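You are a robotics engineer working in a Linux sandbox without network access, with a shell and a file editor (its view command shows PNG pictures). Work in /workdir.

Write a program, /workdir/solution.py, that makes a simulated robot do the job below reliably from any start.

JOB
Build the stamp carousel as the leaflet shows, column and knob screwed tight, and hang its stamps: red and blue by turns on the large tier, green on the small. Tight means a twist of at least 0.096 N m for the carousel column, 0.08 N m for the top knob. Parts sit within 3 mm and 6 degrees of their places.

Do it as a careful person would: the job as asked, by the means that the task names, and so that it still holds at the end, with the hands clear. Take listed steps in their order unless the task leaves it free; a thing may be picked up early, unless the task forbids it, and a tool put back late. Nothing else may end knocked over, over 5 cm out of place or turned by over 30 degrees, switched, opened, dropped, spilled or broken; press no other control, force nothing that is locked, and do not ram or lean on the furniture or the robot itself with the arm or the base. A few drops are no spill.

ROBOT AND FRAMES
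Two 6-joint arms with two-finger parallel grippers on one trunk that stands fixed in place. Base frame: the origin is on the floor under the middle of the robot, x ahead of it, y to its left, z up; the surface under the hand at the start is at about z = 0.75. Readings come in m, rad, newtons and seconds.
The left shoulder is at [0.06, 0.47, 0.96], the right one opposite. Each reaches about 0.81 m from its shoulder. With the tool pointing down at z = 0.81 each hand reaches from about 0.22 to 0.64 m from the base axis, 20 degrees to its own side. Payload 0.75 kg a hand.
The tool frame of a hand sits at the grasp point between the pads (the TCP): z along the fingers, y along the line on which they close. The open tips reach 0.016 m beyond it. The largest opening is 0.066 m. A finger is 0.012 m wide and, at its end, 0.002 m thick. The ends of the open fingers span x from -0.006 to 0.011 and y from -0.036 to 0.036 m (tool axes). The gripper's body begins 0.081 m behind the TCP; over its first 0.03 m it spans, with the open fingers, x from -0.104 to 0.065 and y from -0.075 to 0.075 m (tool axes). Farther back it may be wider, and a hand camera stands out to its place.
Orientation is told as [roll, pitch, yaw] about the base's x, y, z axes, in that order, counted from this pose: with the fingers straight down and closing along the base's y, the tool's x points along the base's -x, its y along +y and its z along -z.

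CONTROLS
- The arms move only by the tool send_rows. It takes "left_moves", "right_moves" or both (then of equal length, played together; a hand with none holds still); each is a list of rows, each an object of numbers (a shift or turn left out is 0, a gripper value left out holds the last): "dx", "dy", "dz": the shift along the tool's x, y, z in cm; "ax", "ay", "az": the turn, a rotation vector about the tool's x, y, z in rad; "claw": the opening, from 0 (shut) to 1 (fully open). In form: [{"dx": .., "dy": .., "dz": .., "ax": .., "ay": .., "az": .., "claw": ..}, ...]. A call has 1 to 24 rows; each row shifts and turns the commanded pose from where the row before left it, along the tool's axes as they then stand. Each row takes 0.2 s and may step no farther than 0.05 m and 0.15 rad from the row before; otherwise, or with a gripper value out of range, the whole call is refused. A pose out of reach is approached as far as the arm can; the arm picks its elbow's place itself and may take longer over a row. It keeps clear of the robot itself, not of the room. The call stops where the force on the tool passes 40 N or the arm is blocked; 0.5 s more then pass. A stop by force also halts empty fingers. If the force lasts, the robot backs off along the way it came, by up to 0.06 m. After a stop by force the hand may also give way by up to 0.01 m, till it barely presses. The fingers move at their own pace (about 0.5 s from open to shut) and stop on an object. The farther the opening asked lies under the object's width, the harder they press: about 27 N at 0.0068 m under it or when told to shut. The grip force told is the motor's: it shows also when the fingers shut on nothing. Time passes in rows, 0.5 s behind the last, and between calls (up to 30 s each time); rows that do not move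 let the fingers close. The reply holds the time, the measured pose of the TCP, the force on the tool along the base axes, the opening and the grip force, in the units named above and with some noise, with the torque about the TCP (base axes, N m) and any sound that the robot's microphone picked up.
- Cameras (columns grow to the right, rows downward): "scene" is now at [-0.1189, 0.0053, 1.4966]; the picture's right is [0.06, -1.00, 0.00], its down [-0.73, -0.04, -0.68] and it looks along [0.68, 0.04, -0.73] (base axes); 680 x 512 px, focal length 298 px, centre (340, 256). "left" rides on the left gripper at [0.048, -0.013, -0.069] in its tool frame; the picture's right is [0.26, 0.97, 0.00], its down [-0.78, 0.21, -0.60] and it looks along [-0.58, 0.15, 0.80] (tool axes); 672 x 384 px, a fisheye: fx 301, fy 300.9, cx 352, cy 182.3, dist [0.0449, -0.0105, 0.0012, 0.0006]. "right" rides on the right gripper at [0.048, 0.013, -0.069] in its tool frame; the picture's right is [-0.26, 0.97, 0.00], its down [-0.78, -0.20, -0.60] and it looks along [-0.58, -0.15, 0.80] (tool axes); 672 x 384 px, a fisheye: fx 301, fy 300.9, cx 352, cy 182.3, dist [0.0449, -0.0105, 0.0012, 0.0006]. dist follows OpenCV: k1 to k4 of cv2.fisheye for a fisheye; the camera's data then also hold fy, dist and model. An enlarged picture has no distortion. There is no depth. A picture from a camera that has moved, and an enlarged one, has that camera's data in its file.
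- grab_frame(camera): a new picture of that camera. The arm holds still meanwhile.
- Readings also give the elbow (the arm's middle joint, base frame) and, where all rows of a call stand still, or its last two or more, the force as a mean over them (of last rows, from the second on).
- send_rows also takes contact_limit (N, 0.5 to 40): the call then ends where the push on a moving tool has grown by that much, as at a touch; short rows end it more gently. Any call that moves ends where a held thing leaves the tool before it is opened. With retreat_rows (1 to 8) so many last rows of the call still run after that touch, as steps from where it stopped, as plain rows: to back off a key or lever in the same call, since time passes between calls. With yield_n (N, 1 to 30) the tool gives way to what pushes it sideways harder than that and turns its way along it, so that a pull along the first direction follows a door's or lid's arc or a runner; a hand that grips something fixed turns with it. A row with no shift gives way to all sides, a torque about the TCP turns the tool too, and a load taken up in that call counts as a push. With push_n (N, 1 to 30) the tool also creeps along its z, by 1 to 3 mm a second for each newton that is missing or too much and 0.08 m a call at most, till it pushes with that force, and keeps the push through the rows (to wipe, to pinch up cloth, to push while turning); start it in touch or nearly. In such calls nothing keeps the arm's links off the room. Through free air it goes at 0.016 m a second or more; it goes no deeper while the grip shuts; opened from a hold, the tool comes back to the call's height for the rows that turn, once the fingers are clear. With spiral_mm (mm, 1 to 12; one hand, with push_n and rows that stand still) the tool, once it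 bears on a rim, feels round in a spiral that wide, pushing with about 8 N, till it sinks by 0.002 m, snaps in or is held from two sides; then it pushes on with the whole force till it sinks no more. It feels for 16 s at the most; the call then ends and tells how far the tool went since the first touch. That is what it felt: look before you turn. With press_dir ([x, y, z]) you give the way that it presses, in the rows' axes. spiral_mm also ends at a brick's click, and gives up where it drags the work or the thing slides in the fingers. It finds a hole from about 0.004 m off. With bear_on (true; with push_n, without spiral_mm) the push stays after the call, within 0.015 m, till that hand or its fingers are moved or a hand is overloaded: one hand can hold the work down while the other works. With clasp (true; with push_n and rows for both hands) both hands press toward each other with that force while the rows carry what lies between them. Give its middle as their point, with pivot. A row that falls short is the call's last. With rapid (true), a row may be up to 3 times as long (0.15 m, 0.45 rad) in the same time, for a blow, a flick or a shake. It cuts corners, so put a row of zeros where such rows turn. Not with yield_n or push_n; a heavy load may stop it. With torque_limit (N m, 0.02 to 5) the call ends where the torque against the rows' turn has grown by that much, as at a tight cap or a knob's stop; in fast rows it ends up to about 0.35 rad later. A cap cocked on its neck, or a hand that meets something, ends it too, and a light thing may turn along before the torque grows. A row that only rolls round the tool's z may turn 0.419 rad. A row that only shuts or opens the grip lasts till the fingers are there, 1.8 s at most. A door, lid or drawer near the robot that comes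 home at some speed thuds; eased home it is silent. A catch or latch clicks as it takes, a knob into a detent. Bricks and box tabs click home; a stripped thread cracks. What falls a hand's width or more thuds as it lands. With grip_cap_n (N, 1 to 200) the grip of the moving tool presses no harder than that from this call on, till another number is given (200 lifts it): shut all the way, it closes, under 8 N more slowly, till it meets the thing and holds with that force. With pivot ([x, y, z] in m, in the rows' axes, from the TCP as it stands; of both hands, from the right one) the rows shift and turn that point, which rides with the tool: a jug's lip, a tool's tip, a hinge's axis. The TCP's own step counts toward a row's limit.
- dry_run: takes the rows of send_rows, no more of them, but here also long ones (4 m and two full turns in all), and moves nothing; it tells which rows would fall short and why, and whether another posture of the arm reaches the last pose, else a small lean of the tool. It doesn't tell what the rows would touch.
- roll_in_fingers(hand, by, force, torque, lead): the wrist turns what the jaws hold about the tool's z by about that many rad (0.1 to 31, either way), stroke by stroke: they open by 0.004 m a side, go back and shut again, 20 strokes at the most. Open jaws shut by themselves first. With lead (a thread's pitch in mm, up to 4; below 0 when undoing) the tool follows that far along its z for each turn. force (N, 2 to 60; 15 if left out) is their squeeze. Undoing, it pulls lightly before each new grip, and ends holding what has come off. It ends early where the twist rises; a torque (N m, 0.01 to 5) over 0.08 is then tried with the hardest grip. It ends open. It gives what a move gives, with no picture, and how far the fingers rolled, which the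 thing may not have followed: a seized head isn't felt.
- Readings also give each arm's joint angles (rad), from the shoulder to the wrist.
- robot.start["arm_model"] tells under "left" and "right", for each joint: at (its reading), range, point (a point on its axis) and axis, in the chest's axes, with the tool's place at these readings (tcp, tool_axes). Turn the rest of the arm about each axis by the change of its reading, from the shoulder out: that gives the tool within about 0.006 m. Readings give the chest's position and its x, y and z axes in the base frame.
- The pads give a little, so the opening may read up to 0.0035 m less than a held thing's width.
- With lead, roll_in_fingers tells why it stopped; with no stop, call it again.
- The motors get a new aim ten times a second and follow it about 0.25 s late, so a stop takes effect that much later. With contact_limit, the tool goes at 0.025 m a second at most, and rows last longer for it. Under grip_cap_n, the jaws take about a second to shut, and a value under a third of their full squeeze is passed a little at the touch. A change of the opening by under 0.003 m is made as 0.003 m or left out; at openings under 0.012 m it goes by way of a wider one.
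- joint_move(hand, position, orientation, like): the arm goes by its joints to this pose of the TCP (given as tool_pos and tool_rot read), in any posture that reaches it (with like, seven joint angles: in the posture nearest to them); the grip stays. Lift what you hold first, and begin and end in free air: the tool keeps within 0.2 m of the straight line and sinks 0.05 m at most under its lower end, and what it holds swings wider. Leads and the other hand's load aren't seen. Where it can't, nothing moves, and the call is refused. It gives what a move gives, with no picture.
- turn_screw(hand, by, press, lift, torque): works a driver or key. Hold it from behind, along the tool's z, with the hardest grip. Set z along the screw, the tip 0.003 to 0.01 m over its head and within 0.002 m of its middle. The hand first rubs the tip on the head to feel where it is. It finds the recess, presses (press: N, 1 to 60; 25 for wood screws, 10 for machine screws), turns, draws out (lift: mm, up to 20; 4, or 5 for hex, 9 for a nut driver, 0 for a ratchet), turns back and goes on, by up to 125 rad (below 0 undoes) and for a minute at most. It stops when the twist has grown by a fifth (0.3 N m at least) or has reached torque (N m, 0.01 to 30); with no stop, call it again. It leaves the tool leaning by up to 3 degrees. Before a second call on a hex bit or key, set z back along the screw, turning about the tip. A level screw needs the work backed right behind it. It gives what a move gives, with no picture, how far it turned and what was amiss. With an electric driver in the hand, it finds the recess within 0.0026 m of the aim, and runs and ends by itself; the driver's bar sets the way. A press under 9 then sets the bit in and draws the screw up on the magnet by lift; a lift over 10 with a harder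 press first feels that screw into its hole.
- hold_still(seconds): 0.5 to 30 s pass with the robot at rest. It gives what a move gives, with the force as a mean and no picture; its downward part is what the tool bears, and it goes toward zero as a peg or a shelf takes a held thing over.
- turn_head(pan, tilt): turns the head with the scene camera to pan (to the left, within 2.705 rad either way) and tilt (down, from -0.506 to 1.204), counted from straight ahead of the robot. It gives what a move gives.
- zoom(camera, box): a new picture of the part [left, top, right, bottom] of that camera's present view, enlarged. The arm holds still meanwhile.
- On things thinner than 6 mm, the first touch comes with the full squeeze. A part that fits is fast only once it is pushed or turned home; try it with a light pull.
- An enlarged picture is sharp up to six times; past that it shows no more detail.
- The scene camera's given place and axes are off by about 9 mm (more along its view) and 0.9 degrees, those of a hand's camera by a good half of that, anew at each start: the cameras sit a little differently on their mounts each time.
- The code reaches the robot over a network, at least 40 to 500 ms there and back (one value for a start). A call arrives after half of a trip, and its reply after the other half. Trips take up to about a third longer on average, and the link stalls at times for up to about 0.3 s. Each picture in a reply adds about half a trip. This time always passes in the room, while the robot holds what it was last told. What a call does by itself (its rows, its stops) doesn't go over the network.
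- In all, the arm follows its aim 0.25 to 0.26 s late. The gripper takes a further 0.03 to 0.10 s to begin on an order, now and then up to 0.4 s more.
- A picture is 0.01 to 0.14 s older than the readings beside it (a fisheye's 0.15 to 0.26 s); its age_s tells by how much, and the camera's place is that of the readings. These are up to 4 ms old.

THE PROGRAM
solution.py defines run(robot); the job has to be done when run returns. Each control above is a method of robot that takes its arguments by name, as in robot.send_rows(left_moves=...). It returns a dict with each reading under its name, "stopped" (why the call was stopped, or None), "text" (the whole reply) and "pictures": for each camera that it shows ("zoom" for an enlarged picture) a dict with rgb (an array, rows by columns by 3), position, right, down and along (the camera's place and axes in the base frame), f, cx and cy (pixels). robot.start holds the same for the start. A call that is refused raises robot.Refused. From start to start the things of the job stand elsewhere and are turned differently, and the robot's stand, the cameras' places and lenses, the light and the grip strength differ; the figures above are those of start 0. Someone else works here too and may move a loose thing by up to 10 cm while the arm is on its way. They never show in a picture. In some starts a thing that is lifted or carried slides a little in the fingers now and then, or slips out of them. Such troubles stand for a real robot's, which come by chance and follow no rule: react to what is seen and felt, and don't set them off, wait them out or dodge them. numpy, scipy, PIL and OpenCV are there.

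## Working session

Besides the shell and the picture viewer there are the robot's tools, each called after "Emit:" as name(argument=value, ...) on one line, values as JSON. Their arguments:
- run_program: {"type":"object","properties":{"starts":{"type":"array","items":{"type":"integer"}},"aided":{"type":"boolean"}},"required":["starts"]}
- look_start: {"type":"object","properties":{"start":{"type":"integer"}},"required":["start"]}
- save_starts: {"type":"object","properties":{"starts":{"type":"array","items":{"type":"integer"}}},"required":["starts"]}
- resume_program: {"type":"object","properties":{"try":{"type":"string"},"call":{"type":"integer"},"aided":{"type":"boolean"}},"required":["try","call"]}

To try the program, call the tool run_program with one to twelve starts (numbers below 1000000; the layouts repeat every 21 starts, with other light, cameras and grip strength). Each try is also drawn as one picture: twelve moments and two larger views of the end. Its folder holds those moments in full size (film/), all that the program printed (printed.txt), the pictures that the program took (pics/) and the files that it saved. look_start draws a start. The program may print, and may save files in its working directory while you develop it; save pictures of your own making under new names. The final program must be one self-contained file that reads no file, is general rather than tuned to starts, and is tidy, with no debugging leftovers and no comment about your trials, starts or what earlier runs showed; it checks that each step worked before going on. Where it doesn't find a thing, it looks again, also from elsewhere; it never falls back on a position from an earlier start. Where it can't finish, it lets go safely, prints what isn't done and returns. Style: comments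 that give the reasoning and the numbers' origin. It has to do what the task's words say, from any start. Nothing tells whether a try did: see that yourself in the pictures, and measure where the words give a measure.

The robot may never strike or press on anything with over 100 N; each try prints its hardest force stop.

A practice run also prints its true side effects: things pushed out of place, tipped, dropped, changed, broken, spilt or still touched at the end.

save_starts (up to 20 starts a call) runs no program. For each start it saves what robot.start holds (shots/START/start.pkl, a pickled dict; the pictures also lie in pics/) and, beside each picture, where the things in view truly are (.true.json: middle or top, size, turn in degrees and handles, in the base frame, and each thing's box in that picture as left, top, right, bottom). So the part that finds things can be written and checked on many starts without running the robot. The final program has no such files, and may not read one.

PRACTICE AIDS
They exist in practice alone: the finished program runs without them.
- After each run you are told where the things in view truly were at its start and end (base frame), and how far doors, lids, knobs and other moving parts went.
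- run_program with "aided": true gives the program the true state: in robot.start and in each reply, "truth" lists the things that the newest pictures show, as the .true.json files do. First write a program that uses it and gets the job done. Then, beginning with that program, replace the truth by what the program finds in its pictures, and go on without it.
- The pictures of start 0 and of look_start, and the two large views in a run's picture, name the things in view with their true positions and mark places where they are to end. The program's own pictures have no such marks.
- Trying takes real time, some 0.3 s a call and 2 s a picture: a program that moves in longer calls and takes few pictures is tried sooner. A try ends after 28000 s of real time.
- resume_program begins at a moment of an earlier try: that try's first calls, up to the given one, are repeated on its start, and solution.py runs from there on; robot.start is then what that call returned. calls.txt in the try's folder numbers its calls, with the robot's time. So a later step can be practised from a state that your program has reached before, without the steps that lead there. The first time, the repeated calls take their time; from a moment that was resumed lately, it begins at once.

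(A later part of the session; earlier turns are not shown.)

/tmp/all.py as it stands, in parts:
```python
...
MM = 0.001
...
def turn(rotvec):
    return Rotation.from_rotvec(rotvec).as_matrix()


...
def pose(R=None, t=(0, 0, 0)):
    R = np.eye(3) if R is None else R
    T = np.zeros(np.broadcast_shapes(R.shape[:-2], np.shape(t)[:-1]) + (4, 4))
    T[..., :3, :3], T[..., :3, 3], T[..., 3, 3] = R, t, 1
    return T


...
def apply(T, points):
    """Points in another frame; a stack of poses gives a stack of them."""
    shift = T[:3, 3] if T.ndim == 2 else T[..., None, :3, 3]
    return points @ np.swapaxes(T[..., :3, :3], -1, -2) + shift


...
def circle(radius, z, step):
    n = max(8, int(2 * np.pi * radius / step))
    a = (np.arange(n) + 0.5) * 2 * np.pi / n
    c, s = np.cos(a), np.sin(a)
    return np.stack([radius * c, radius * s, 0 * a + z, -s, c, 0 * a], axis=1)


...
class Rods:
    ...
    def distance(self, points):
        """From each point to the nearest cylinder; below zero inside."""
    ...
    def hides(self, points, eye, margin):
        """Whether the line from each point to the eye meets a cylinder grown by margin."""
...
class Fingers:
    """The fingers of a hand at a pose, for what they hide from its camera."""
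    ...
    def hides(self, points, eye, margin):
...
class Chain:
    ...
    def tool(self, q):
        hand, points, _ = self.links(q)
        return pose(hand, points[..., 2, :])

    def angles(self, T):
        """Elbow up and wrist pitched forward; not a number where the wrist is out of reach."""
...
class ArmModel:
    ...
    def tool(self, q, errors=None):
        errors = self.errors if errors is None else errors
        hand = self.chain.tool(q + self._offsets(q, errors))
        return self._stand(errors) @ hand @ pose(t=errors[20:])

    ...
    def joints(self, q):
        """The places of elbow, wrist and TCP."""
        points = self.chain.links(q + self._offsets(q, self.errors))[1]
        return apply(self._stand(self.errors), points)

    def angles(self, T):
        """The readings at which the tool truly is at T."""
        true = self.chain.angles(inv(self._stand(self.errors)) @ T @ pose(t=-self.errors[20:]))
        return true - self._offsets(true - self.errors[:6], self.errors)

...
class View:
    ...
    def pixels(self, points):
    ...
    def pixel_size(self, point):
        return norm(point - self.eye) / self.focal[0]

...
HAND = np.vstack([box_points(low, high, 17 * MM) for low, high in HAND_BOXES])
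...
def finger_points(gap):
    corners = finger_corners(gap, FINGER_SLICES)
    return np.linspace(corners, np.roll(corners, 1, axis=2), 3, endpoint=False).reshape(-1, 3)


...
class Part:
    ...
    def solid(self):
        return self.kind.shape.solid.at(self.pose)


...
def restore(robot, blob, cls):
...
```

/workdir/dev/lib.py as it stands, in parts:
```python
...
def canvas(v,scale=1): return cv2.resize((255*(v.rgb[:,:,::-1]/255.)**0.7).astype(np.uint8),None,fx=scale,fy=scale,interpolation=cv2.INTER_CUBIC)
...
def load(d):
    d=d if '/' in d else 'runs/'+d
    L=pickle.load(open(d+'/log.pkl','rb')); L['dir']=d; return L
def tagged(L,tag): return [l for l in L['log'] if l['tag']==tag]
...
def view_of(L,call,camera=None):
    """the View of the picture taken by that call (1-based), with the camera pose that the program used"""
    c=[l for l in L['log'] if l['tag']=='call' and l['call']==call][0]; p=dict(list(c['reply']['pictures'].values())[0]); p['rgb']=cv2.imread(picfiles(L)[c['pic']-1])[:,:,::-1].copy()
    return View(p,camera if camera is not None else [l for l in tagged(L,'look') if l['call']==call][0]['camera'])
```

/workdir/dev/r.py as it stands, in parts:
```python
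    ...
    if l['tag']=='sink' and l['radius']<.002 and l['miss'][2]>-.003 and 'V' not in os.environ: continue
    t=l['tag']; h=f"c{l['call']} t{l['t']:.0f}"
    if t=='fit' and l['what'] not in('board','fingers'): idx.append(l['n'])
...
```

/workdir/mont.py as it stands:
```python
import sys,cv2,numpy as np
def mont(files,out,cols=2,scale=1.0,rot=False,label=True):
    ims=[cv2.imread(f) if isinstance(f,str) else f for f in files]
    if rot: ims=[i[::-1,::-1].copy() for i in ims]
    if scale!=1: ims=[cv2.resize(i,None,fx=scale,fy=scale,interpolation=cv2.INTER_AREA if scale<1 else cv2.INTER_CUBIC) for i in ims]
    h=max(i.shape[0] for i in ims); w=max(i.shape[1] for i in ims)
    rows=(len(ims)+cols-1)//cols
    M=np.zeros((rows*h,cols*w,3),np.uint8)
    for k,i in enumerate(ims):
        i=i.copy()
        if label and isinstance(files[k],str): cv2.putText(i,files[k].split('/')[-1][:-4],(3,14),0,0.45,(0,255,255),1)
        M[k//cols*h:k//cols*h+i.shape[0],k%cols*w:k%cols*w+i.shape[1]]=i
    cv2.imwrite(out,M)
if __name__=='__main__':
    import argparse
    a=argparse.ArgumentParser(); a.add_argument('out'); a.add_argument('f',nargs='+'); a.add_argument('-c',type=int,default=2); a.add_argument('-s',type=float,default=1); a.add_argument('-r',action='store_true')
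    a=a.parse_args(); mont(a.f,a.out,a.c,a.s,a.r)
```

View /tmp/a.png

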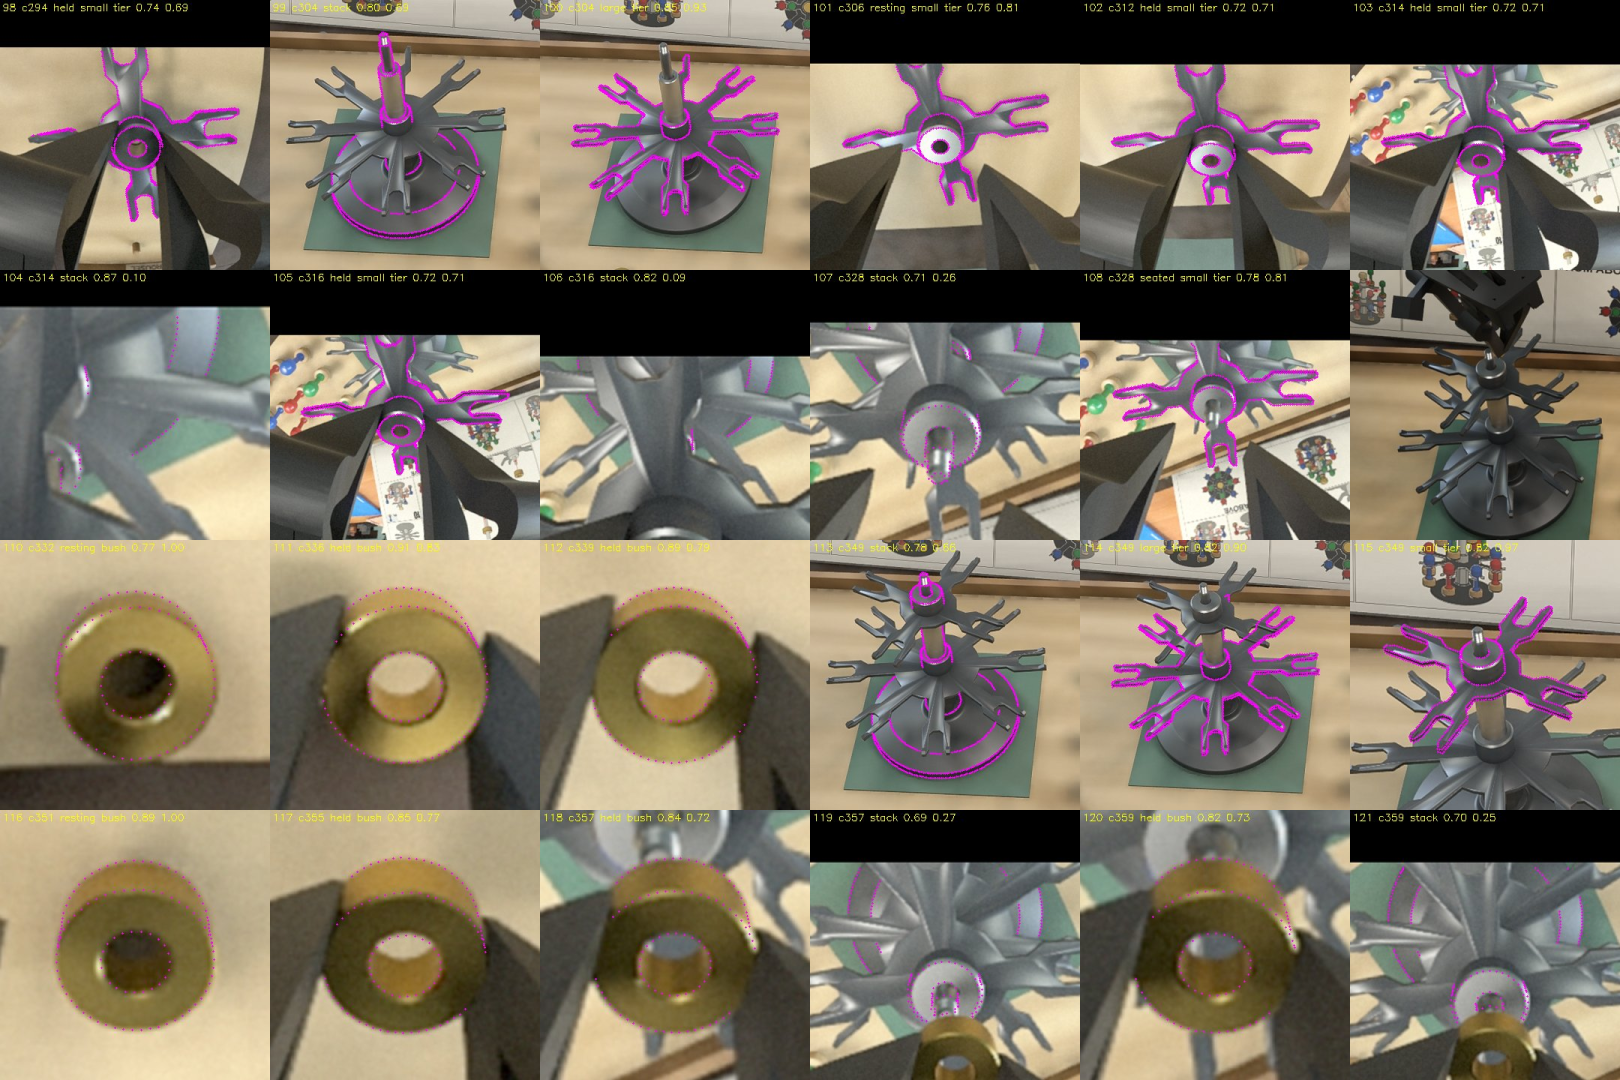

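```bash
cd /workdir && python3 dev/r.py 018_start2 300 660 | grep -v -E "stroke [0-9]|stack |tier 0" | cut -c1-190 | head -70; python3 - <<'EOF'
exec(open('/workdir/dev/lib.py').read())
ims=[]
for run in ('018_start2','018_start0'):
    L=load(run)
    ims+=[cv2.imdecode(L['shown'][l['n']],1) for l in tagged(L,'fit') if 'knob' in l['what']][:12]
mont(ims,'/tmp/a.png',6,.75)
EOF
```

```text
c300 t663 gripped sleeve gap 14.1 miss [ 0.4 -0.3 -0.5]
c302 t665 held sleeve SLID 0.81 0.77 grip [ 0.8  0.6 13.4] d [-0.5  0.6  1.9] rot [ 0.3  0.3 -0.1]
c304 t669 held sleeve 0.73 0.77 grip [ 0.8  0.6 13.8] d [0.  0.  0.4] rot [-0.1 -0.2  0. ]
c306 t672 held sleeve 0.74 0.77 grip [ 0.8  0.5 13.9] d [ 0.  -0.1  0. ] rot [-0.  -0.1  0. ]
c314 t683 sink 20 r1.5 [-0.5 -0.1 -5.3]
c315 t686 sink 20 r2.5 [-1.1  0.3 -1.8]
c316 t689 lowered [-2.5  0.  94.4] tilt [-0.3  0.3] f [ 1.2 -1.3 -1.7] tq [-0.08, -0.07, -0.02] gap 14.1  
c319 t692 resting sleeve 0.77 0.73 grip [ -3.3   0.2 124. ] d [-0.2  0.1 -1. ] rot [0. 0. 0.]
c320 t692 STATE step4
c320 t692 plan small tier left 0.9 lean -0
c324 t701 gripped small tier gap 22.4 miss [ 0.3 -0.1 -0.8]
c338 t723 lowered [ -2.7   0.6 139.7] tilt [-0.  -0.1] f [-0.6  0.7 -3.2] tq [-0.11, -0.06, -0.01] gap 22.4  
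c342 t726 STATE step5
c342 t726 plan bush left 6.3 lean -90
c344 t731 resting bush 0.84 1.00 grip [-133.2   78.4   -2. ] d [ 0.9 -0.1 -0. ] rot [-0.  -0.  -0.2]
c347 t736 gripped bush gap 17.9 miss [-0.5 -0.8 -0.5]
c349 t738 held bush 0.76 0.75 grip [ 2.1  0.6 12.2] d [0.  0.6 0.7] rot [ 0.  -0.5  0.1]
c352 t748 held bush 0.77 0.74 grip [ 1.9  0.6 12.3] d [-0.1 -0.   0.1] rot [ 0.  -0.9 -0. ]
c354 t750 held bush 0.76 0.75 grip [ 2.   0.6 12.3] d [ 0.  0. -0.] rot [-0.  0.  0.]
c360 t759 sink 17 r1.5 [-0.2  0.3 -3.3]
c361 t763 sink 17 r2.5 [-0.1  1.2 -2. ]
c363 t765 lowered [ -1.8  -1.3 159.1] tilt [-0.2 -0. ] f [ 2.6 -2.3 -0.9] tq [0.02, 0.01, 0.08] gap 17.9  
c366 t768 resting bush 0.84 0.55 grip [ -1.8   0.  163.6] d [-0.1 -0.1  0.1] rot [0. 0. 0.]
c367 t768 STATE step6
c367 t768 plan knob left 1.7 lean -0
c370 t783 resting knob 0.07 1.00 grip [ 93.8 213.7  16. ] d [ 8.8  3.7 -0. ] rot [0. 0. 0.]
c370 t783 TROUBLE Trouble("the knob isn't where it was")['step', 'build', 'catch_thread', 'pick', 'find_resting', 'lose']
c378 t791 resting knob 0.45 1.00 grip [ -1.8   0.4 183.6] d [-0.1  0.3 -2.7] rot [0. 0. 0.]
c379 t805 lookout left [ 50. 200. 220.] cells 27 for ['knob']
c380 t805 found knob [ 26. 146.  11.] 0.74 
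c380 t805 STATE stock380
c380 t805 plan knob left 1.7 lean -10
c382 t810 resting knob 0.44 1.00 grip [ 24.7 145.   16. ] d [-1.4 -0.9  0. ] rot [0. 0. 0.]
c382 t810 TROUBLE Trouble("the knob isn't where it was")['step', 'build', 'catch_thread', 'pick', 'find_resting', 'lose']
c389 t816 resting knob 0.46 1.00 grip [ -1.8   0.3 183.6] d [-0.   0.2 -2.7] rot [0. 0. 0.]
c390 t830 lookout left [-150.  100.  130.] cells 28 for ['knob']
c392 t834 lookout left [-50. 200. 130.] cells 37 for ['knob']
c394 t840 lookout left [-50. 200. 130.] cells 33 for ['knob']
c396 t846 lookout left [-150. -100.  130.] cells 33 for ['knob']
c399 t859 lookout right [ -50. -400.  130.] cells 31 for ['knob']
c401 t865 lookout right [ -50. -300.  130.] cells 38 for ['knob']
c405 t879 lookout left [ 50. 100. 220.] cells 24 for ['knob']
c407 t886 lookout left [-50. 200. 130.] cells 34 for ['knob']
c409 t895 lookout left [-150. -200.  130.] cells 28 for ['knob']
c412 t906 lookout left [-50. 400. 130.] cells 25 for ['knob']
c413 t906 found knob [ 27. 145.  11.] 0.71 
c413 t906 STATE stock413
c413 t906 plan knob left 1.9 lean 10
c415 t912 resting knob 0.40 1.00 grip [ 27.2 145.4  16. ] d [ 0.6  0.3 -0. ] rot [0. 0. 0.]
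c415 t912 TROUBLE Trouble("the knob isn't where it was")['step', 'build', 'catch_thread', 'pick', 'find_resting', 'lose']
c422 t918 resting knob 0.46 1.00 grip [ -1.8   0.4 183.6] d [-0.1  0.3 -2.7] rot [0. 0. 0.]
c423 t931 lookout left [-150.  100.  130.] cells 28 for ['knob']
c425 t936 lookout left [-50. 200. 130.] cells 37 for ['knob']
c427 t942 lookout left [-50. 200. 130.] cells 33 for ['knob']
c429 t948 lookout left [-150. -100.  130.] cells 33 for ['knob']
c432 t961 lookout right [ -50. -400.  130.] cells 31 for ['knob']
c434 t967 lookout right [ -50. -300.  130.] cells 38 for ['knob']
c438 t981 lookout left [ 50. 100. 220.] cells 24 for ['knob']
c439 t981 found knob [ 26. 145.  11.] 0.74 
c439 t981 STATE stock439
c439 t981 plan knob left 2.2 lean 20
c441 t985 resting knob 0.70 1.00 grip [ 26.7 144.4  15.9] d [ 0.7 -0.7 -0.1] rot [0. 0. 0.]
c443 t989 gripped knob gap 29.6 miss [ 0.6 -0.5  0.5]
c445 t991 held knob 0.51 0.98 grip [ 1.1 -0.  10.7] d [ 0.2 -0.  -0. ] rot [-0.  -0.9  0. ]
c448 t1000 held knob 0.50 0.96 grip [ 1.2 -0.3 11.2] d [ 0.2 -0.3  0.5] rot [-0.   0.2  0. ]
c450 t1002 held knob 0.50 0.95 grip [ 1.2 -0.4 11. ] d [ 0.  -0.  -0.2] rot [ 0.  -0.6 -0. ]
c453 t1010 first stroke [ -1.8   0.9 171.1] tilt [ 0.2 -0.2] f [ 3.9 -2.4 -0.8] tq [0.1, 0.07, -0.02] gap 29.6  
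c454 t1011 pulled [ -0.8   0.9 176.5] tilt [ 0.1 -0.4] f [ 2.6 -1.4  0.2] tq [0.05, 0.09, 0.0] gap 29.6  
c457 t1017 held knob 0.51 0.94 grip [ 1.2 -0.3 11.2] d [-0.   0.1  0.2] rot [-0.   0.5  0. ]
c459 t1019 held knob 0.47 0.95 grip [ 1.2 -0.3 11.2] d [ 0.  -0.  -0.1] rot [ 0.  -0.4 -0. ]
```

View /tmp/a.png

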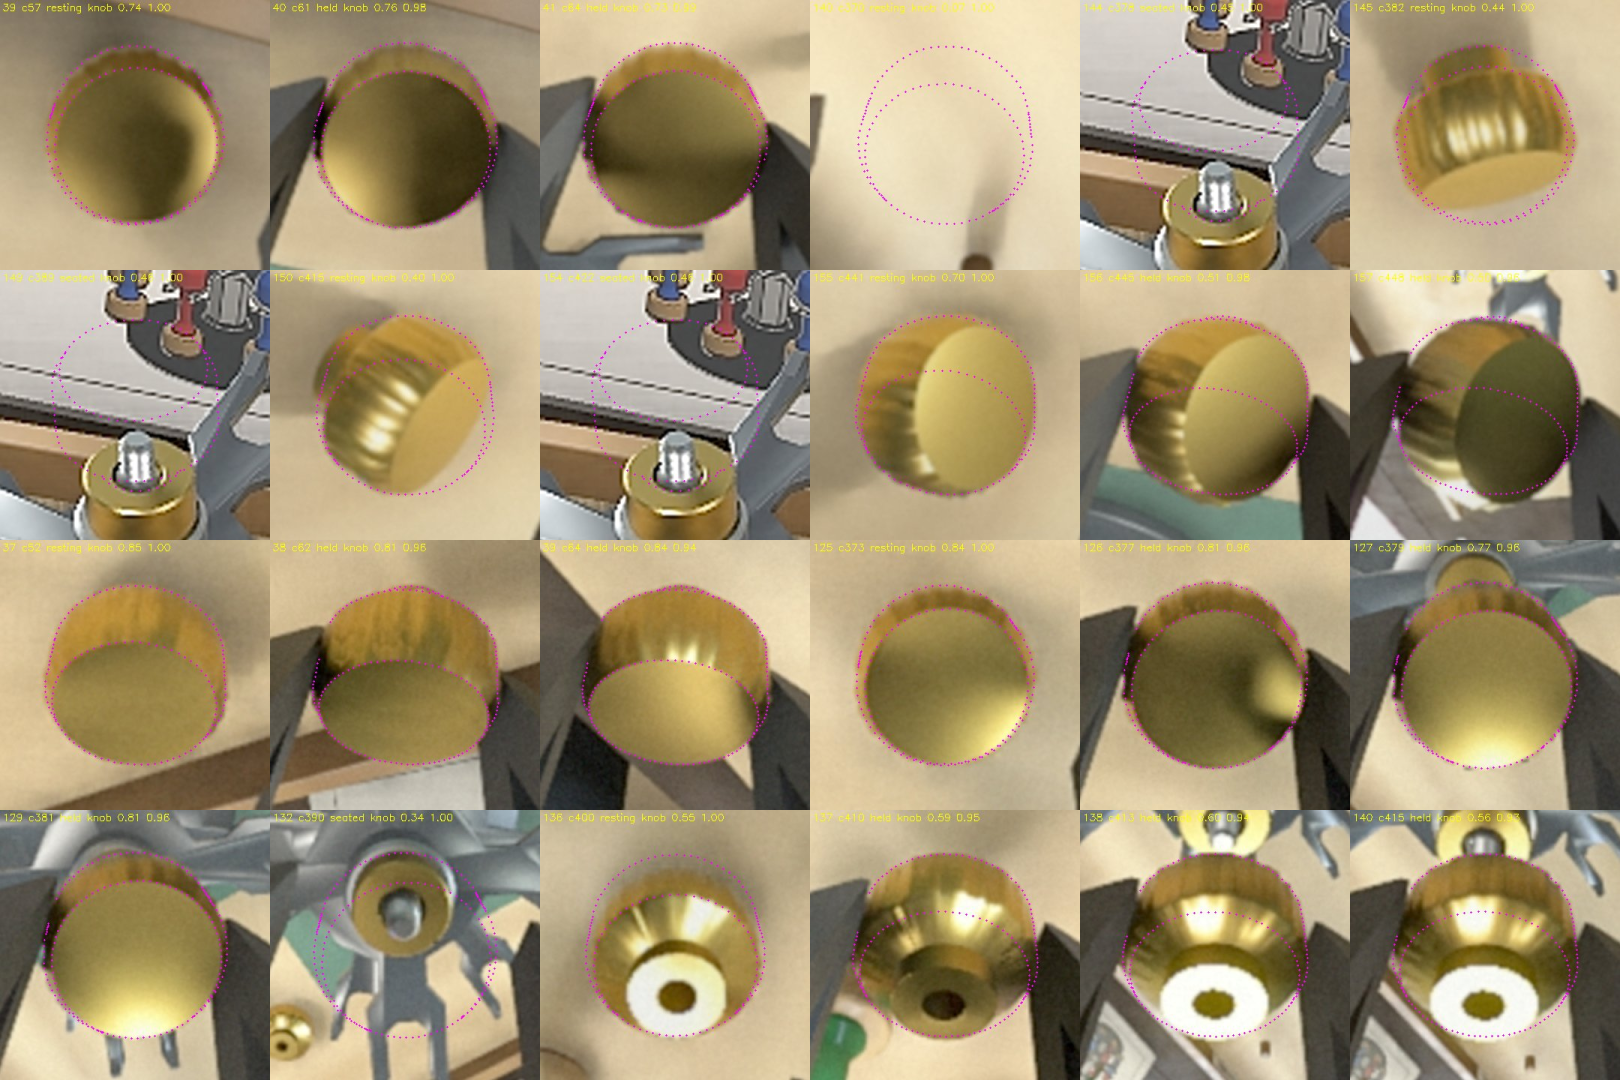

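```bash
cd /workdir && python3 dev/r.py 018_start2 40 300 | grep -v -E "stroke [0-9]|stack |sink" | cut -c1-170 | head -60; python3 - <<'EOF'
exec(open('/workdir/dev/lib.py').read())
L=load('018_start2'); ims=[]
P=np.array([[85,210,11.]])*MM
for l in tagged(L,'look'):
    if l['call']<60 or l['call']>372: continue
    v=view_of(L,l['call']); uv=v.pixels(P)[0]
    if (uv>10).all() and (uv<v.size-10).all() and (l['arm']=='scene' or not Fingers(l['tool'],l['gap']).hides(P,v.eye,0)[0]):
        s=240/(0.2/v.pixel_size(P[0])); M=np.array([[s,0,120-s*uv[0]],[0,s,120-s*uv[1]]]); im=cv2.warpAffine(canvas(v),M,(240,240)); cv2.putText(im,f"c{l['call']}",(3,14),0,.5,(0,0,255)); cv2.circle(im,(120,120),2,(255,0,255)); ims.append((l['call'],im))
print([c for c,_ in ims]); ims=[im for _,im in ims]
idx=np.unique(np.linspace(0,len(ims)-1,28).astype(int))
mont([ims[i] for i in idx],'/tmp/a.png',7,1)
EOF
```

```text
c54 t118 STATE stock54
c54 t118 relocating knob to [ 85. 210.  11.] with left lean -0.17 cost 1.7 later 1.7
c57 t141 resting knob 0.74 1.00 grip [127.4 -19.4  15.9] d [ 1.3 -0.6 -0.1] rot [0. 0. 0.]
c59 t145 gripped knob gap 28.9 miss [ 0.4 -0.1 -0.2]
c61 t147 held knob 0.76 0.98 grip [ 1.8  0.2 11.3] d [-0.1  0.2  0. ] rot [-0.   1.2 -0. ]
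c64 t154 held knob 0.73 0.99 grip [ 1.7  0.4 11.6] d [-0.1  0.2  0.3] rot [-0.  -0.3 -0. ]
c67 t160 plan column left 1.7 lean -0
c69 t166 resting column 0.75 1.00 grip [110.6 312.3  75. ] d [-0.2 -0.8 -0. ] rot [ 0.   0.  -1.4]
c73 t174 gripped column gap 7.2 miss [-0.7  0.3  0.2]
c75 t176 held column 0.86 0.88 grip [ 3.2  0.5 11.2] d [1.  0.5 0.4] rot [-0.  -0.6 -1.1]
c77 t182 held column 0.76 0.88 grip [ 3.1  0.5 11.4] d [-0.1 -0.   0.2] rot [0.  0.1 0.6]
c79 t185 held column 0.77 0.88 grip [ 3.1  0.5 11.4] d [0. 0. 0.] rot [-0.  -0.  -0.8]
c84 t197 first stroke [ 0.8 -3.1 33.7] tilt [-0.5  0.3] f [ 1.2 -0.4  0.9] tq [-0.04, 0.08, 0.0] gap 7.2  
c85 t199 pulled [ 1.1 -3.5 38.3] tilt [-0.6  0.4] f [ 0.5  0.  -1.5] tq [0.04, 0.02, -0.02] gap 7.2  
c88 t204 held column 0.76 0.87 grip [ 3.1  0.5 11.2] d [ 0.  -0.  -0.2] rot [ 0.1  0.4 -0.2]
c90 t208 held column 0.75 0.88 grip [ 3.1  0.5 12.4] d [-0.1  0.   1.2] rot [-0.1 -0.2 -0.4]
c94 t219 first stroke [ 0.9 -1.1 32.6] tilt [-0.3  0. ] f [ 1.4 -0.6 -2.1] tq [0.05, 0.03, -0.03] gap 7.2  
c95 t220 pulled [ 1.1 -1.5 36.6] tilt [-0.4  0.1] f [-0.1  0.1 -2.5] tq [-0.07, -0.09, 0.03] gap 7.2  
c98 t226 held column 0.76 0.87 grip [ 3.1  0.4 11.2] d [ 0.  -0.1 -1.2] rot [-0.2  0.2  1.3]
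c100 t230 held column 0.75 0.87 grip [ 3.1  0.5 11.1] d [ 0.   0.  -0.1] rot [-0.   0.  -0.7]
c103 t239 first stroke [ 0.5 -2.9 33.9] tilt [-0.4  0.1] f [ 1.2 -0.3 -2.1] tq [-0.1, -0.09, 0.03] gap 7.2  
c104 t240 pulled [ 2.6 -3.9 37.5] tilt [-0.7  0.1] f [ 1.6 -1.  -1.8] tq [-0.04, -0.04, 0.04] gap 7.2  
c107 t246 held column 0.78 0.86 grip [ 3.1  0.5 11.2] d [ 0.  -0.   0.1] rot [-0.1  0.   0.4]
c109 t250 held column 0.76 0.87 grip [ 3.1  0.4 11.1] d [ 0. -0. -0.] rot [ 0.  -0.   0.2]
c112 t259 first stroke [ 2.4 -3.2 33.6] tilt [-0.5  0.2] f [ 1.1 -1.7 -0.2] tq [-0.02, 0.04, 0.02] gap 7.2  
c113 t261 pulled [ 2.9 -4.  37.9] tilt [-0.7  0.3] f [ 0.3 -1.  -1.2] tq [0.01, 0.01, -0.02] gap 7.2  
c116 t267 held column 0.76 0.87 grip [ 3.1  0.5 12.2] d [-0.1  0.1  1.1] rot [ 0.1  0.3 -2.7]
c118 t270 held column 0.76 0.87 grip [ 3.1  0.5 11.5] d [ 0.1 -0.  -0.7] rot [0.1 0.2 1.6]
c121 t280 first stroke [ 1.7 -2.7 33. ] tilt [-0.5  0.6] f [-1.1  0.6 -1.8] tq [-0.04, -0.12, -0.02] gap 7.2  
c122 t282 pulled [ 3.7 -3.5 37. ] tilt [-0.7  0.8] f [ 2.2 -1.2 -0.7] tq [0.03, 0.08, 0.02] gap 7.2  
c125 t287 held column 0.74 0.87 grip [ 3.3  0.6 11.8] d [0.1 0.1 0.3] rot [ 0.2  1.2 -0.1]
c127 t291 held column 0.72 0.85 grip [3.1 0.4 9.8] d [-0.1 -0.2 -2.1] rot [-0.2  0.7 -1.9]
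c131 t302 first stroke [ 0.5 -3.6 34.5] tilt [-0.5  0.4] f [ 3.2 -2.1  3.1] tq [0.1, 0.14, 0.03] gap 7.2  
c132 t303 pulled [ 0.8 -4.2 40.1] tilt [-0.5  0.4] f [-0.1 -0.1 -1.7] tq [0.0, -0.02, -0.01] gap 7.2  
c135 t309 held column 0.71 0.85 grip [ 3.1  0.4 11.1] d [-0.   0.   1.4] rot [-0.   1.2  1.4]
c137 t313 held column 0.71 0.85 grip [ 3.1  0.4 11. ] d [ 0.  -0.  -0.1] rot [0.2 0.1 2.3]
c141 t323 first stroke [ 3.8 -0.8 33.5] tilt [-0.3  0.2] f [ 1.7 -2.1 -0.4] tq [0.06, 0.06, -0.01] gap 7.2  
c142 t324 pulled [ 4.7 -1.3 39.7] tilt [-0.5  0.4] f [ 0.1 -0.1 -2. ] tq [0.08, 0.05, -0.01] gap 7.2  
c145 t330 held column 0.72 0.86 grip [ 3.1  0.4 11.7] d [-0.   0.1  0.6] rot [-0.1  0.3 -3.4]
c147 t334 held column 0.72 0.85 grip [ 3.1  0.4 10.2] d [ 0.  -0.  -1.4] rot [0.  0.3 0.3]
c150 t343 first stroke [ 1.5  0.2 31.1] tilt [-0.6  0.5] f [ 6.9 -5.1 -1.3] tq [0.09, 0.05, 0.02] gap 7.2  
c151 t344 pulled [-0.4  1.4 32.1] tilt [-0.1  0.3] f [ 2.9 -1.8 -9.3] tq [0.09, 0.11, 0.02] gap 7.2  
c154 t347 resting column 0.65 0.92 grip [ -0.    1.4 108.9] d [0.  0.1 1.9] rot [-0.   0.   7.1]
c155 t347 STATE step1s
c155 t347 turning column with left lean -0.00 angle 3.14 cost 1.23
c228 t522 resting column 0.63 0.95 grip [ -2.8  -0.1 101.8] d [ 0.6 -0.3 -0.2] rot [-0.  0. 34.]
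c232 t534 resting column 0.64 0.92 grip [ -4.2  -0.8 102.1] d [ 0.1 -0.   0.1] rot [ 0.  -0.  -3.4]
c243 t555 hex gap 21.7 idle [0.14 0.1  0.06] twists [0.12 0.1  0.14 0.22 0.23]
c246 t559 resting column 0.75 0.93 grip [ -3.3   0.4 101.7] d [-0.1 -0.1 -0.3] rot [  0.   -0.  -17.4]
c247 t559 STATE step1
c247 t559 plan bush left 2.3 lean 20
c249 t565 resting bush 0.89 1.00 grip [-40.2 115.5   7.4] d [-0.2  0.4 -0.1] rot [0. 0. 0.]
c251 t569 gripped bush gap 18.2 miss [ 0.2 -0.2  0.5]
c253 t570 held bush 0.86 0.81 grip [ 3.   0.5 11.7] d [ 1.1  0.5 -0.1] rot [-0.1  1.4  0. ]
c255 t575 held bush 0.81 0.81 grip [ 3.1  0.5 11.8] d [ 0.  -0.   0.1] rot [-0.   0.4  0. ]
c257 t577 held bush 0.81 0.80 grip [ 3.1  0.5 11.8] d [0. 0. 0.] rot [ 0.  -0.1 -0. ]
c266 t593 lowered [-3.   0.3 62.6] tilt [0.  0.3] f [-1.2  1.3  0.7] tq [-0.04, 0.01, -0.04] gap 18.2  
c269 t596 resting bush 0.82 0.78 grip [-3.7 -0.1 67.9] d [ 0.2 -0.4  0.4] rot [0. 0. 0.]
c270 t596 STATE step2
c270 t596 plan large tier left 1.9 lean 30
[64, 77, 79, 88, 90, 98, 100, 107, 109, 116, 118, 125, 127, 135, 137, 145, 147, 154, 155, 158, 246, 247, 255, 257, 269, 270, 278, 280, 293, 304, 306, 319, 320, 328, 330, 341, 342, 367, 370]
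```

View /tmp/a.png

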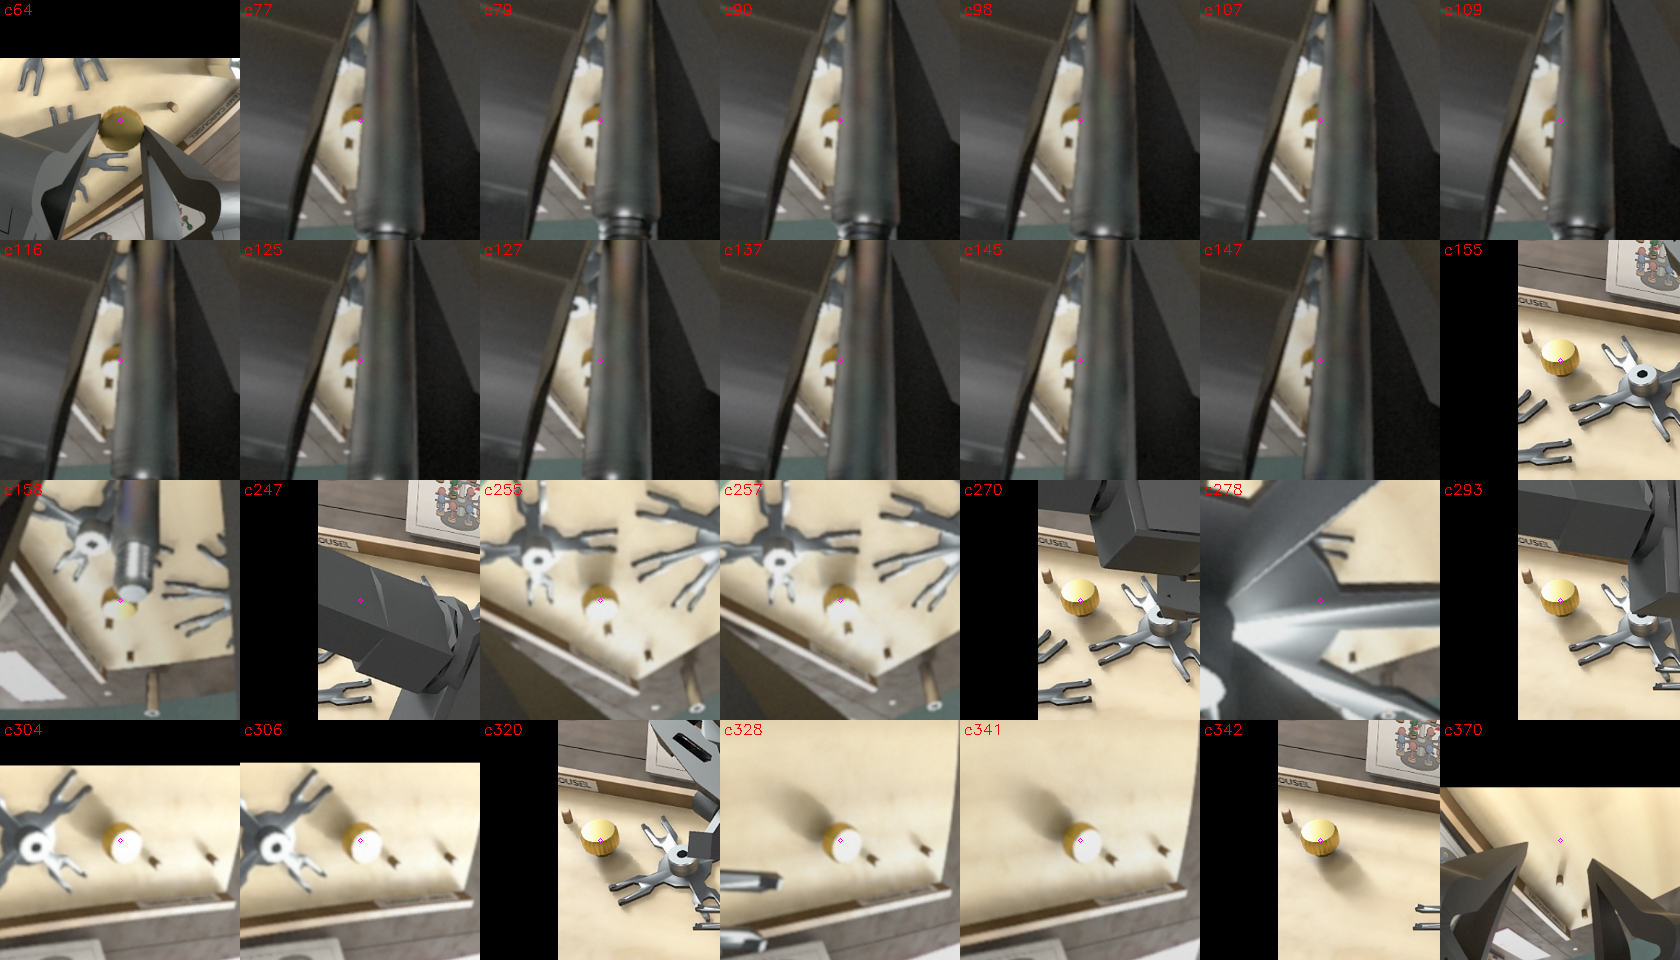

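```bash
cd /workdir && python3 - <<'EOF'
exec(open('/workdir/dev/lib.py').read())
np.set_printoptions(precision=1,suppress=True,linewidth=220)
for run in ('018_start12','018_start3','018_start0','018_start2','018_start5','018_start7'):
    L=load(run); print(run); n=0
    for l in L['log']:
        if l['tag']=='stack' and l['seen']>.12: st=l
        if l['tag']=='held': h=l
        if l['tag']=='settle': se=l
        if l['tag']=='where' and l['what']=='first stroke': a=l
        if l['tag']=='where' and l['what']=='pulled':
            n+=1
            if h['name'].startswith('knob') and (run=='018_start0' and l['call']>400 or run=='018_start2'): continue
            print('  ',l['call'],h['name'][:4],'stand',st['now'][:2,3]*1e3,f"{st['score']:.2f} {st['seen']:.2f}",'settle',se['miss']*1e3,'after',a['p']-st['now'][:3,3]*1e3*[1,1,0],'rise',l['p']-a['p'],'fz',a['f'][2],l['f'][2],'hold',apply(h['now'],np.zeros(3))*1e3)
EOF
python3 - <<'EOF'
exec(open('/workdir/dev/lib.py').read())
import copy
class R: pass
L=load('018_start2'); b=restore(R(),copy.deepcopy(dict(start=L['start'],state=[s for s in tagged(L,'state') if s['label']=='step5'][0]['state'])),Job)
knob=[p for p in b.loose if p.kind.name=='knob'][0]; a=b.arms[0]; prev=None
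for c in tagged(L,'call'):
    if 340<=c['call']<=371 and c['name']=='send_rows' and 'left_moves' in c['kw']:
        s=[x for x in tagged(L,'sent') if x['call']==c['call']][0]
        if prev is not None:
            T=a.chain.tool(prev); qs=[]
            for r in c['kw']['left_moves']:
                T=T@pose(turn([r.get(k,0) for k in('ax','ay','az')]),[r.get(k,0)/100 for k in('dx','dy','dz')]); qs.append(a.chain.angles(T))
            qs=np.array(qs); tools=a.model.tool(qs); own=np.vstack([HAND,finger_points(.04)])
            d=[knob.solid.distance(apply(T,own)).min() for T in tools]; J=a.model.joints(qs)
            print(c['call'],len(qs),f"hand {min(d)*1e3:.0f} wrist {knob.solid.distance(J[:,1]).min()*1e3:.0f}",tools[-1][:3,3]*1e3,f"t {c['t']:.0f}")
        prev=s['aim']
EOF
```

```text
018_start12
   98 colu stand [-0.6 -0.3] 0.75 0.48 settle [ 0.2 -0.1  1.1] after [ 1.3  0.3 33.5] rise [-0.6 -0.8  6.2] fz -1.8 -1.7 hold [ 0.6  0.7 86.3]
   111 colu stand [-0.8 -0.3] 0.75 0.48 settle [-0.6 -0.   0.5] after [ 1.8  0.8 31.1] rise [-3.2  2.1  0.4] fz -5.4 -11.9 hold [ 1.4  0.7 85.5]
018_start3
   108 colu stand [-0.4 -0.1] 0.70 0.47 settle [ 0.1  0.5 -0.6] after [ 1.3 -0.6 31.8] rise [ 1.1 -0.8  4.3] fz -2.3 -1.9 hold [ 4.2  0.2 85.7]
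   118 colu stand [-0.9  0.5] 0.72 0.48 settle [-0.3  0.4 -0.5] after [ 1.8 -0.3 32.1] rise [ 0.4 -1.5  4.7] fz -1.8 -3.0 hold [ 4.7  0.3 88.4]
   133 colu stand [-0.3 -0.1] 0.70 0.48 settle [-1.   0.  -0.4] after [ 2.7 -1.1 31.5] rise [-3.4  2.5  0.6] fz -1.7 -12.5 hold [ 5.5  0.2 84. ]
018_start0
   82 colu stand [ 0.6 -1.2] 0.76 0.51 settle [-0.   0.6  0.3] after [-0.3  2.  30.4] rise [-0.4  2.9  0.5] fz -1.7 -10.7 hold [ 0.   0.2 85.2]
   387 knob stand [-1.5  1.8] 0.73 0.28 settle [-0.3  0.1 -0.6] after [  0.3   0.7 174.1] rise [-0.4 -0.1  2.3] fz 2.5 0.5 hold [-2.3  0.2 26. ]
018_start2
   85 colu stand [-0.5 -0.7] 0.75 0.50 settle [ 0.4 -0.4  0.9] after [ 1.3 -2.4 33.7] rise [ 0.4 -0.4  4.6] fz 0.9 -1.5 hold [ 2.7  0.5 86.4]
   95 colu stand [ 0.  -0.7] 0.76 0.51 settle [-0.3 -0.1 -0.2] after [ 0.8 -0.5 32.6] rise [ 0.3 -0.4  4. ] fz -2.1 -2.5 hold [ 3.   0.5 87.4]
   104 colu stand [-0.3 -0.7] 0.75 0.50 settle [-0.1 -0.  -0.1] after [ 0.8 -2.2 33.9] rise [ 2.1 -1.   3.6] fz -2.1 -1.8 hold [ 3.3  0.7 86.1]
   113 colu stand [-0.5 -0.4] 0.75 0.51 settle [ 0.3  0.  -0.8] after [ 2.9 -2.8 33.6] rise [ 0.5 -0.8  4.3] fz -0.2 -1.2 hold [ 3.3  0.7 86.1]
   122 colu stand [ 0.4 -1.2] 0.74 0.51 settle [-0.   0.6 -0.2] after [ 1.3 -1.5 33. ] rise [ 2.  -0.8  4. ] fz -1.8 -0.7 hold [ 4.   0.5 86.5]
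   132 colu stand [-0.4 -0.5] 0.74 0.50 settle [-0.3  0.3 -1. ] after [ 0.8 -3.1 34.5] rise [ 0.3 -0.6  5.6] fz 3.1 -1.7 hold [ 6.4  0.4 84.7]
   142 colu stand [-0.1 -0.5] 0.76 0.48 settle [ 0.1 -0.5  0.6] after [ 3.9 -0.3 33.5] rise [ 0.9 -0.5  6.2] fz -0.4 -2.0 hold [ 8.   0.4 85.9]
   151 colu stand [ 0.1 -0.7] 0.74 0.50 settle [0.  0.2 1.1] after [ 1.4  0.9 31.1] rise [-1.9  1.3  0.9] fz -1.3 -9.3 hold [ 8.7  0.3 85. ]
018_start5
   91 colu stand [-0.6 -1.1] 0.76 0.28 settle [ 0.1  0.2 -1. ] after [ 1.9  1.3 30.6] rise [0.2 3.1 0. ] fz -0.6 0.9 hold [27.4 -0.2 80.5]
   342 knob stand [0.4 3. ] 0.67 0.17 settle [-0.6  0.2  1. ] after [  0.9  -0.1 173. ] rise [-1.3 -1.   0.2] fz -1.0 -9.0 hold [ 5.1  0.  25.6]
018_start7
   93 colu stand [-0.7 -0.4] 0.70 0.54 settle [-0.4  0.2 -0.1] after [ 2.8 -0.8 31.1] rise [-0.1 -1.2  4.8] fz -2.3 -2.6 hold [ 0.2 -0.  86.5]
   108 colu stand [-0.6 -0.2] 0.70 0.53 settle [ 0.4 -0.6  0.7] after [ 0.6  0.6 31.4] rise [-0.9 -0.2  4.7] fz -2.3 -1.9 hold [ 0.2 -0.1 86.9]
   120 colu stand [-0.9 -0.4] 0.71 0.55 settle [-0.3 -0.3  0.7] after [-0.4 -3.2 33.6] rise [ 0.9 -0.1  2.8] fz 1.4 -2.1 hold [-0.9  0.1 86.4]
   130 colu stand [-0.7 -0.3] 0.70 0.53 settle [0.3 0.3 0.4] after [ 2.5 -0.5 30.4] rise [ 0.2  0.5 -0. ] fz -2.2 -6.3 hold [-0.3 -0.3 86.7]
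   364 knob stand [-6.1 -0.9] 0.69 0.29 settle [ 0.4  0.  -0.5] after [ -1.  -2. 175.] rise [-0.1 -0.9  5.2] fz 4.2 -2.4 hold [-2.9 -0.1 27. ]
   373 knob stand [-5.9 -0.8] 0.71 0.28 settle [-0.   0.1  1.4] after [  2.4   0.5 172.1] rise [-0.7  0.8  0.5] fz 1.6 -12.7 hold [-3.1 -0.1 27.2]
343 13 hand 175 wrist 326 [-134.34   75.73   42.19] t 731
345 9 hand 160 wrist 308 [-133.23   75.22   14.67] t 733
346 4 hand 160 wrist 308 [-134.48   76.23   13.18] t 735
347 3 hand 161 wrist 309 [-133.24   75.54   13.74] t 736
348 6 hand 168 wrist 316 [-132.89   76.4    34.3 ] t 738
350 24 hand 193 wrist 342 [-58.13  38.55 164.53] t 746
351 10 hand 266 wrist 418 [  6.22 -83.54 219.21] t 748
353 5 hand 263 wrist 437 [-12.81  -6.18 199.59] t 750
355 5 hand 257 wrist 434 [-12.31  -6.11 193.12] t 752
356 4 hand 253 wrist 430 [-12.13  -6.2  190.65] t 754
357 4 hand 253 wrist 432 [-12.16  -6.51 186.89] t 755
358 4 hand 251 wrist 430 [-12.13  -6.56 183.49] t 757
359 4 hand 248 wrist 428 [-12.11  -6.62 180.09] t 758
360 4 hand 247 wrist 428 [-12.08  -6.67 176.69] t 759
361 13 hand 247 wrist 426 [-12.08  -6.67 176.69] t 763
362 4 hand 244 wrist 426 [-12.05  -6.72 173.28] t 764
363 4 hand 240 wrist 424 [-12.04  -6.75 171.68] t 765
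364 3 hand 246 wrist 427 [-12.04  -6.75 171.68] t 767
365 5 hand 259 wrist 434 [-13.39  -9.05 196.8 ] t 768
368 24 hand 201 wrist 391 [-43.28 199.46 212.58] t 779
369 20 hand 27 wrist 146 [231.97 279.45 -62.4 ] t 783
371 4 hand 34 wrist 251 [ 91.71 210.41  72.72] t 785
```

```bash
cd /workdir && cat >> dev/lib.py <<'EOF'
import copy
def job_at(L,label=None):
    class R: pass
    S=[s for s in tagged(L,'state') if label in (None,s['label'])]
    return restore(R(),copy.deepcopy(dict(start=L['start'],state=S[0 if label is None else -1]['state'])),Job)
EOF
python3 - <<'EOF'
exec(open('/workdir/dev/lib.py').read())
np.set_printoptions(precision=1,suppress=True,linewidth=220)
for run in ('018_start12','018_start3','018_start0','018_start2','018_start5','018_start7'):
    L=load(run); print(run); b=job_at(L); A={a.name:a for a in b.arms}; sent=[]
    for l in L['log']:
        if l['tag']=='sent': sent.append(l)
        if l['tag']=='stack' and l['seen']>.12: st=l
        if l['tag']=='held': h=l
        if l['tag']=='where' and l['what']=='first stroke': a=l; S=sent[-3:]
        if l['tag']=='where' and l['what']=='pulled':
            if h['name'].startswith('knob') and (run=='018_start0' and l['call']>400 or run=='018_start2'): continue
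            arm=A[S[0]['arm']]; Ts=[arm.model.tool(s['q']) for s in S]
            P=[(T@h['now'])[:3,3]*1e3-st['now'][:3,3]*1e3*[1,1,0] for T in Ts]
            print('  ',l['call'],h['name'][:4],'CAUGHT' if l['p'][2]-a['p'][2]<1 else '      ','top',P[0],'down',P[1],'stroke',P[2],'tool z',np.array([T[2,3] for T in Ts])*1e3,'x',Ts[0][:2,0])
EOF
```

```text
018_start12
   98 colu        top [-0.3  0.4 37.9] down [ 1.7 -2.3 33.2] stroke [ 1.3  0.3 33.5] tool z [124.2 119.5 119.8] x [-0.9 -0.5]
   111 colu CAUGHT top [ 0.8  0.1 38.5] down [ 0.  -0.8 33.4] stroke [ 1.8  0.8 31.1] tool z [124.  118.9 116.7] x [-0.9 -0.5]
018_start3
   108 colu        top [-0.3 -0.7 39.6] down [ 0.2  1.1 30.3] stroke [ 1.3 -0.6 31.8] tool z [125.3 116.  117.5] x [-0.7 -0.7]
   118 colu        top [ 0.5 -0.3 39.5] down [-0.6 -0.5 30.3] stroke [ 1.8 -0.3 32.1] tool z [127.9 118.8 120.6] x [-0.7 -0.7]
   133 colu CAUGHT top [ 0.4 -1.1 39.6] down [ 0.2  1.  31.6] stroke [ 2.7 -1.1 31.5] tool z [123.7 115.7 115.6] x [-0.7 -0.7]
018_start0
   82 colu CAUGHT top [-0.  -0.9 38.7] down [-0.1  1.9 30.6] stroke [-0.3  2.  30.4] tool z [123.9 115.7 115.5] x [-0.7 -0.7]
   387 knob        top [  0.3  -0.1 180.6] down [ -0.2  -0.5 174.9] stroke [  0.3   0.7 174.1] tool z [206.5 200.8 200. ] x [-0.7 -0.7]
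018_start2
   85 colu        top [-0.8  0.2 38.1] down [ 3.4 -0.6 33.7] stroke [ 1.3 -2.4 33.7] tool z [124.5 120.1 120.1] x [-0.5 -0.9]
   95 colu        top [ 0.3  0.1 39.2] down [ 0.8  0.2 32.6] stroke [ 0.8 -0.5 32.6] tool z [126.6 120.  120. ] x [-0.5 -0.9]
   104 colu        top [ 0.3 -1.2 39.1] down [ 2.7 -2.7 33.6] stroke [ 0.8 -2.2 33.9] tool z [125.2 119.7 120. ] x [-0.5 -0.9]
   113 colu        top [ 0.8  1.  39.8] down [ 2.9 -0.5 33.6] stroke [ 2.9 -2.8 33.6] tool z [125.9 119.7 119.8] x [-0.5 -0.9]
   122 colu        top [-1.3 -0.8 39.2] down [ 1.3 -2.5 33.2] stroke [ 1.3 -1.5 33. ] tool z [125.8 119.7 119.6] x [-0.5 -0.9]
   132 colu        top [ 1.6 -1.  40. ] down [ 2.9 -2.1 34.5] stroke [ 0.8 -3.1 34.5] tool z [124.8 119.4 119.4] x [-0.5 -0.9]
   142 colu        top [-0.9  3.  38.4] down [ 0.2  3.6 33.2] stroke [ 3.9 -0.3 33.5] tool z [124.7 119.4 119.7] x [-0.5 -0.9]
   151 colu CAUGHT top [-1.3 -2.3 37.9] down [-0.5 -3.3 34.1] stroke [ 1.4  0.9 31.1] tool z [123.3 119.5 116.6] x [-0.5 -0.9]
018_start5
   91 colu CAUGHT top [-0.3 -0.1 40. ] down [ 1.2  2.1 30.8] stroke [ 1.9  1.3 30.6] tool z [125.1 115.8 115.6] x [-0.9 -0.2]
   342 knob CAUGHT top [  0.6  -0.2 179. ] down [ -0.5   0.8 173.5] stroke [  0.9  -0.1 173. ] tool z [204.8 199.3 198.7] x [ 0.2 -0.9]
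018_start7
   93 colu        top [ 0.5 -0.2 39.2] down [-0.1 -1.9 33.7] stroke [ 2.8 -0.8 31.1] tool z [125.6 120.2 117.5] x [-0.9 -0.5]
   108 colu        top [-0.4  0.4 38.5] down [-1.1  1.  33.5] stroke [ 0.6  0.6 31.4] tool z [125.5 120.5 118.4] x [-0.9 -0.5]
   120 colu        top [ 0.4 -1.3 38.3] down [ 1.3 -1.7 33.7] stroke [-0.4 -3.2 33.6] tool z [124.7 120.1 120. ] x [-0.9 -0.5]
   130 colu CAUGHT top [ 0.6  0.7 38.6] down [ 0.2  1.2 30.6] stroke [ 2.5 -0.5 30.4] tool z [125.3 117.2 117.1] x [-0.9 -0.5]
   364 knob        top [ -0.4   0.  180.6] down [  0.7  -1.6 175.1] stroke [ -1.  -2. 175.] tool z [207.7 202.2 202.1] x [-0.9 -0.5]
   373 knob CAUGHT top [  0.   -0.1 178.6] down [  0.4  -0.6 174.9] stroke [  2.4   0.5 172.1] tool z [205.9 202.1 199.4] x [-0.8 -0.5]
```

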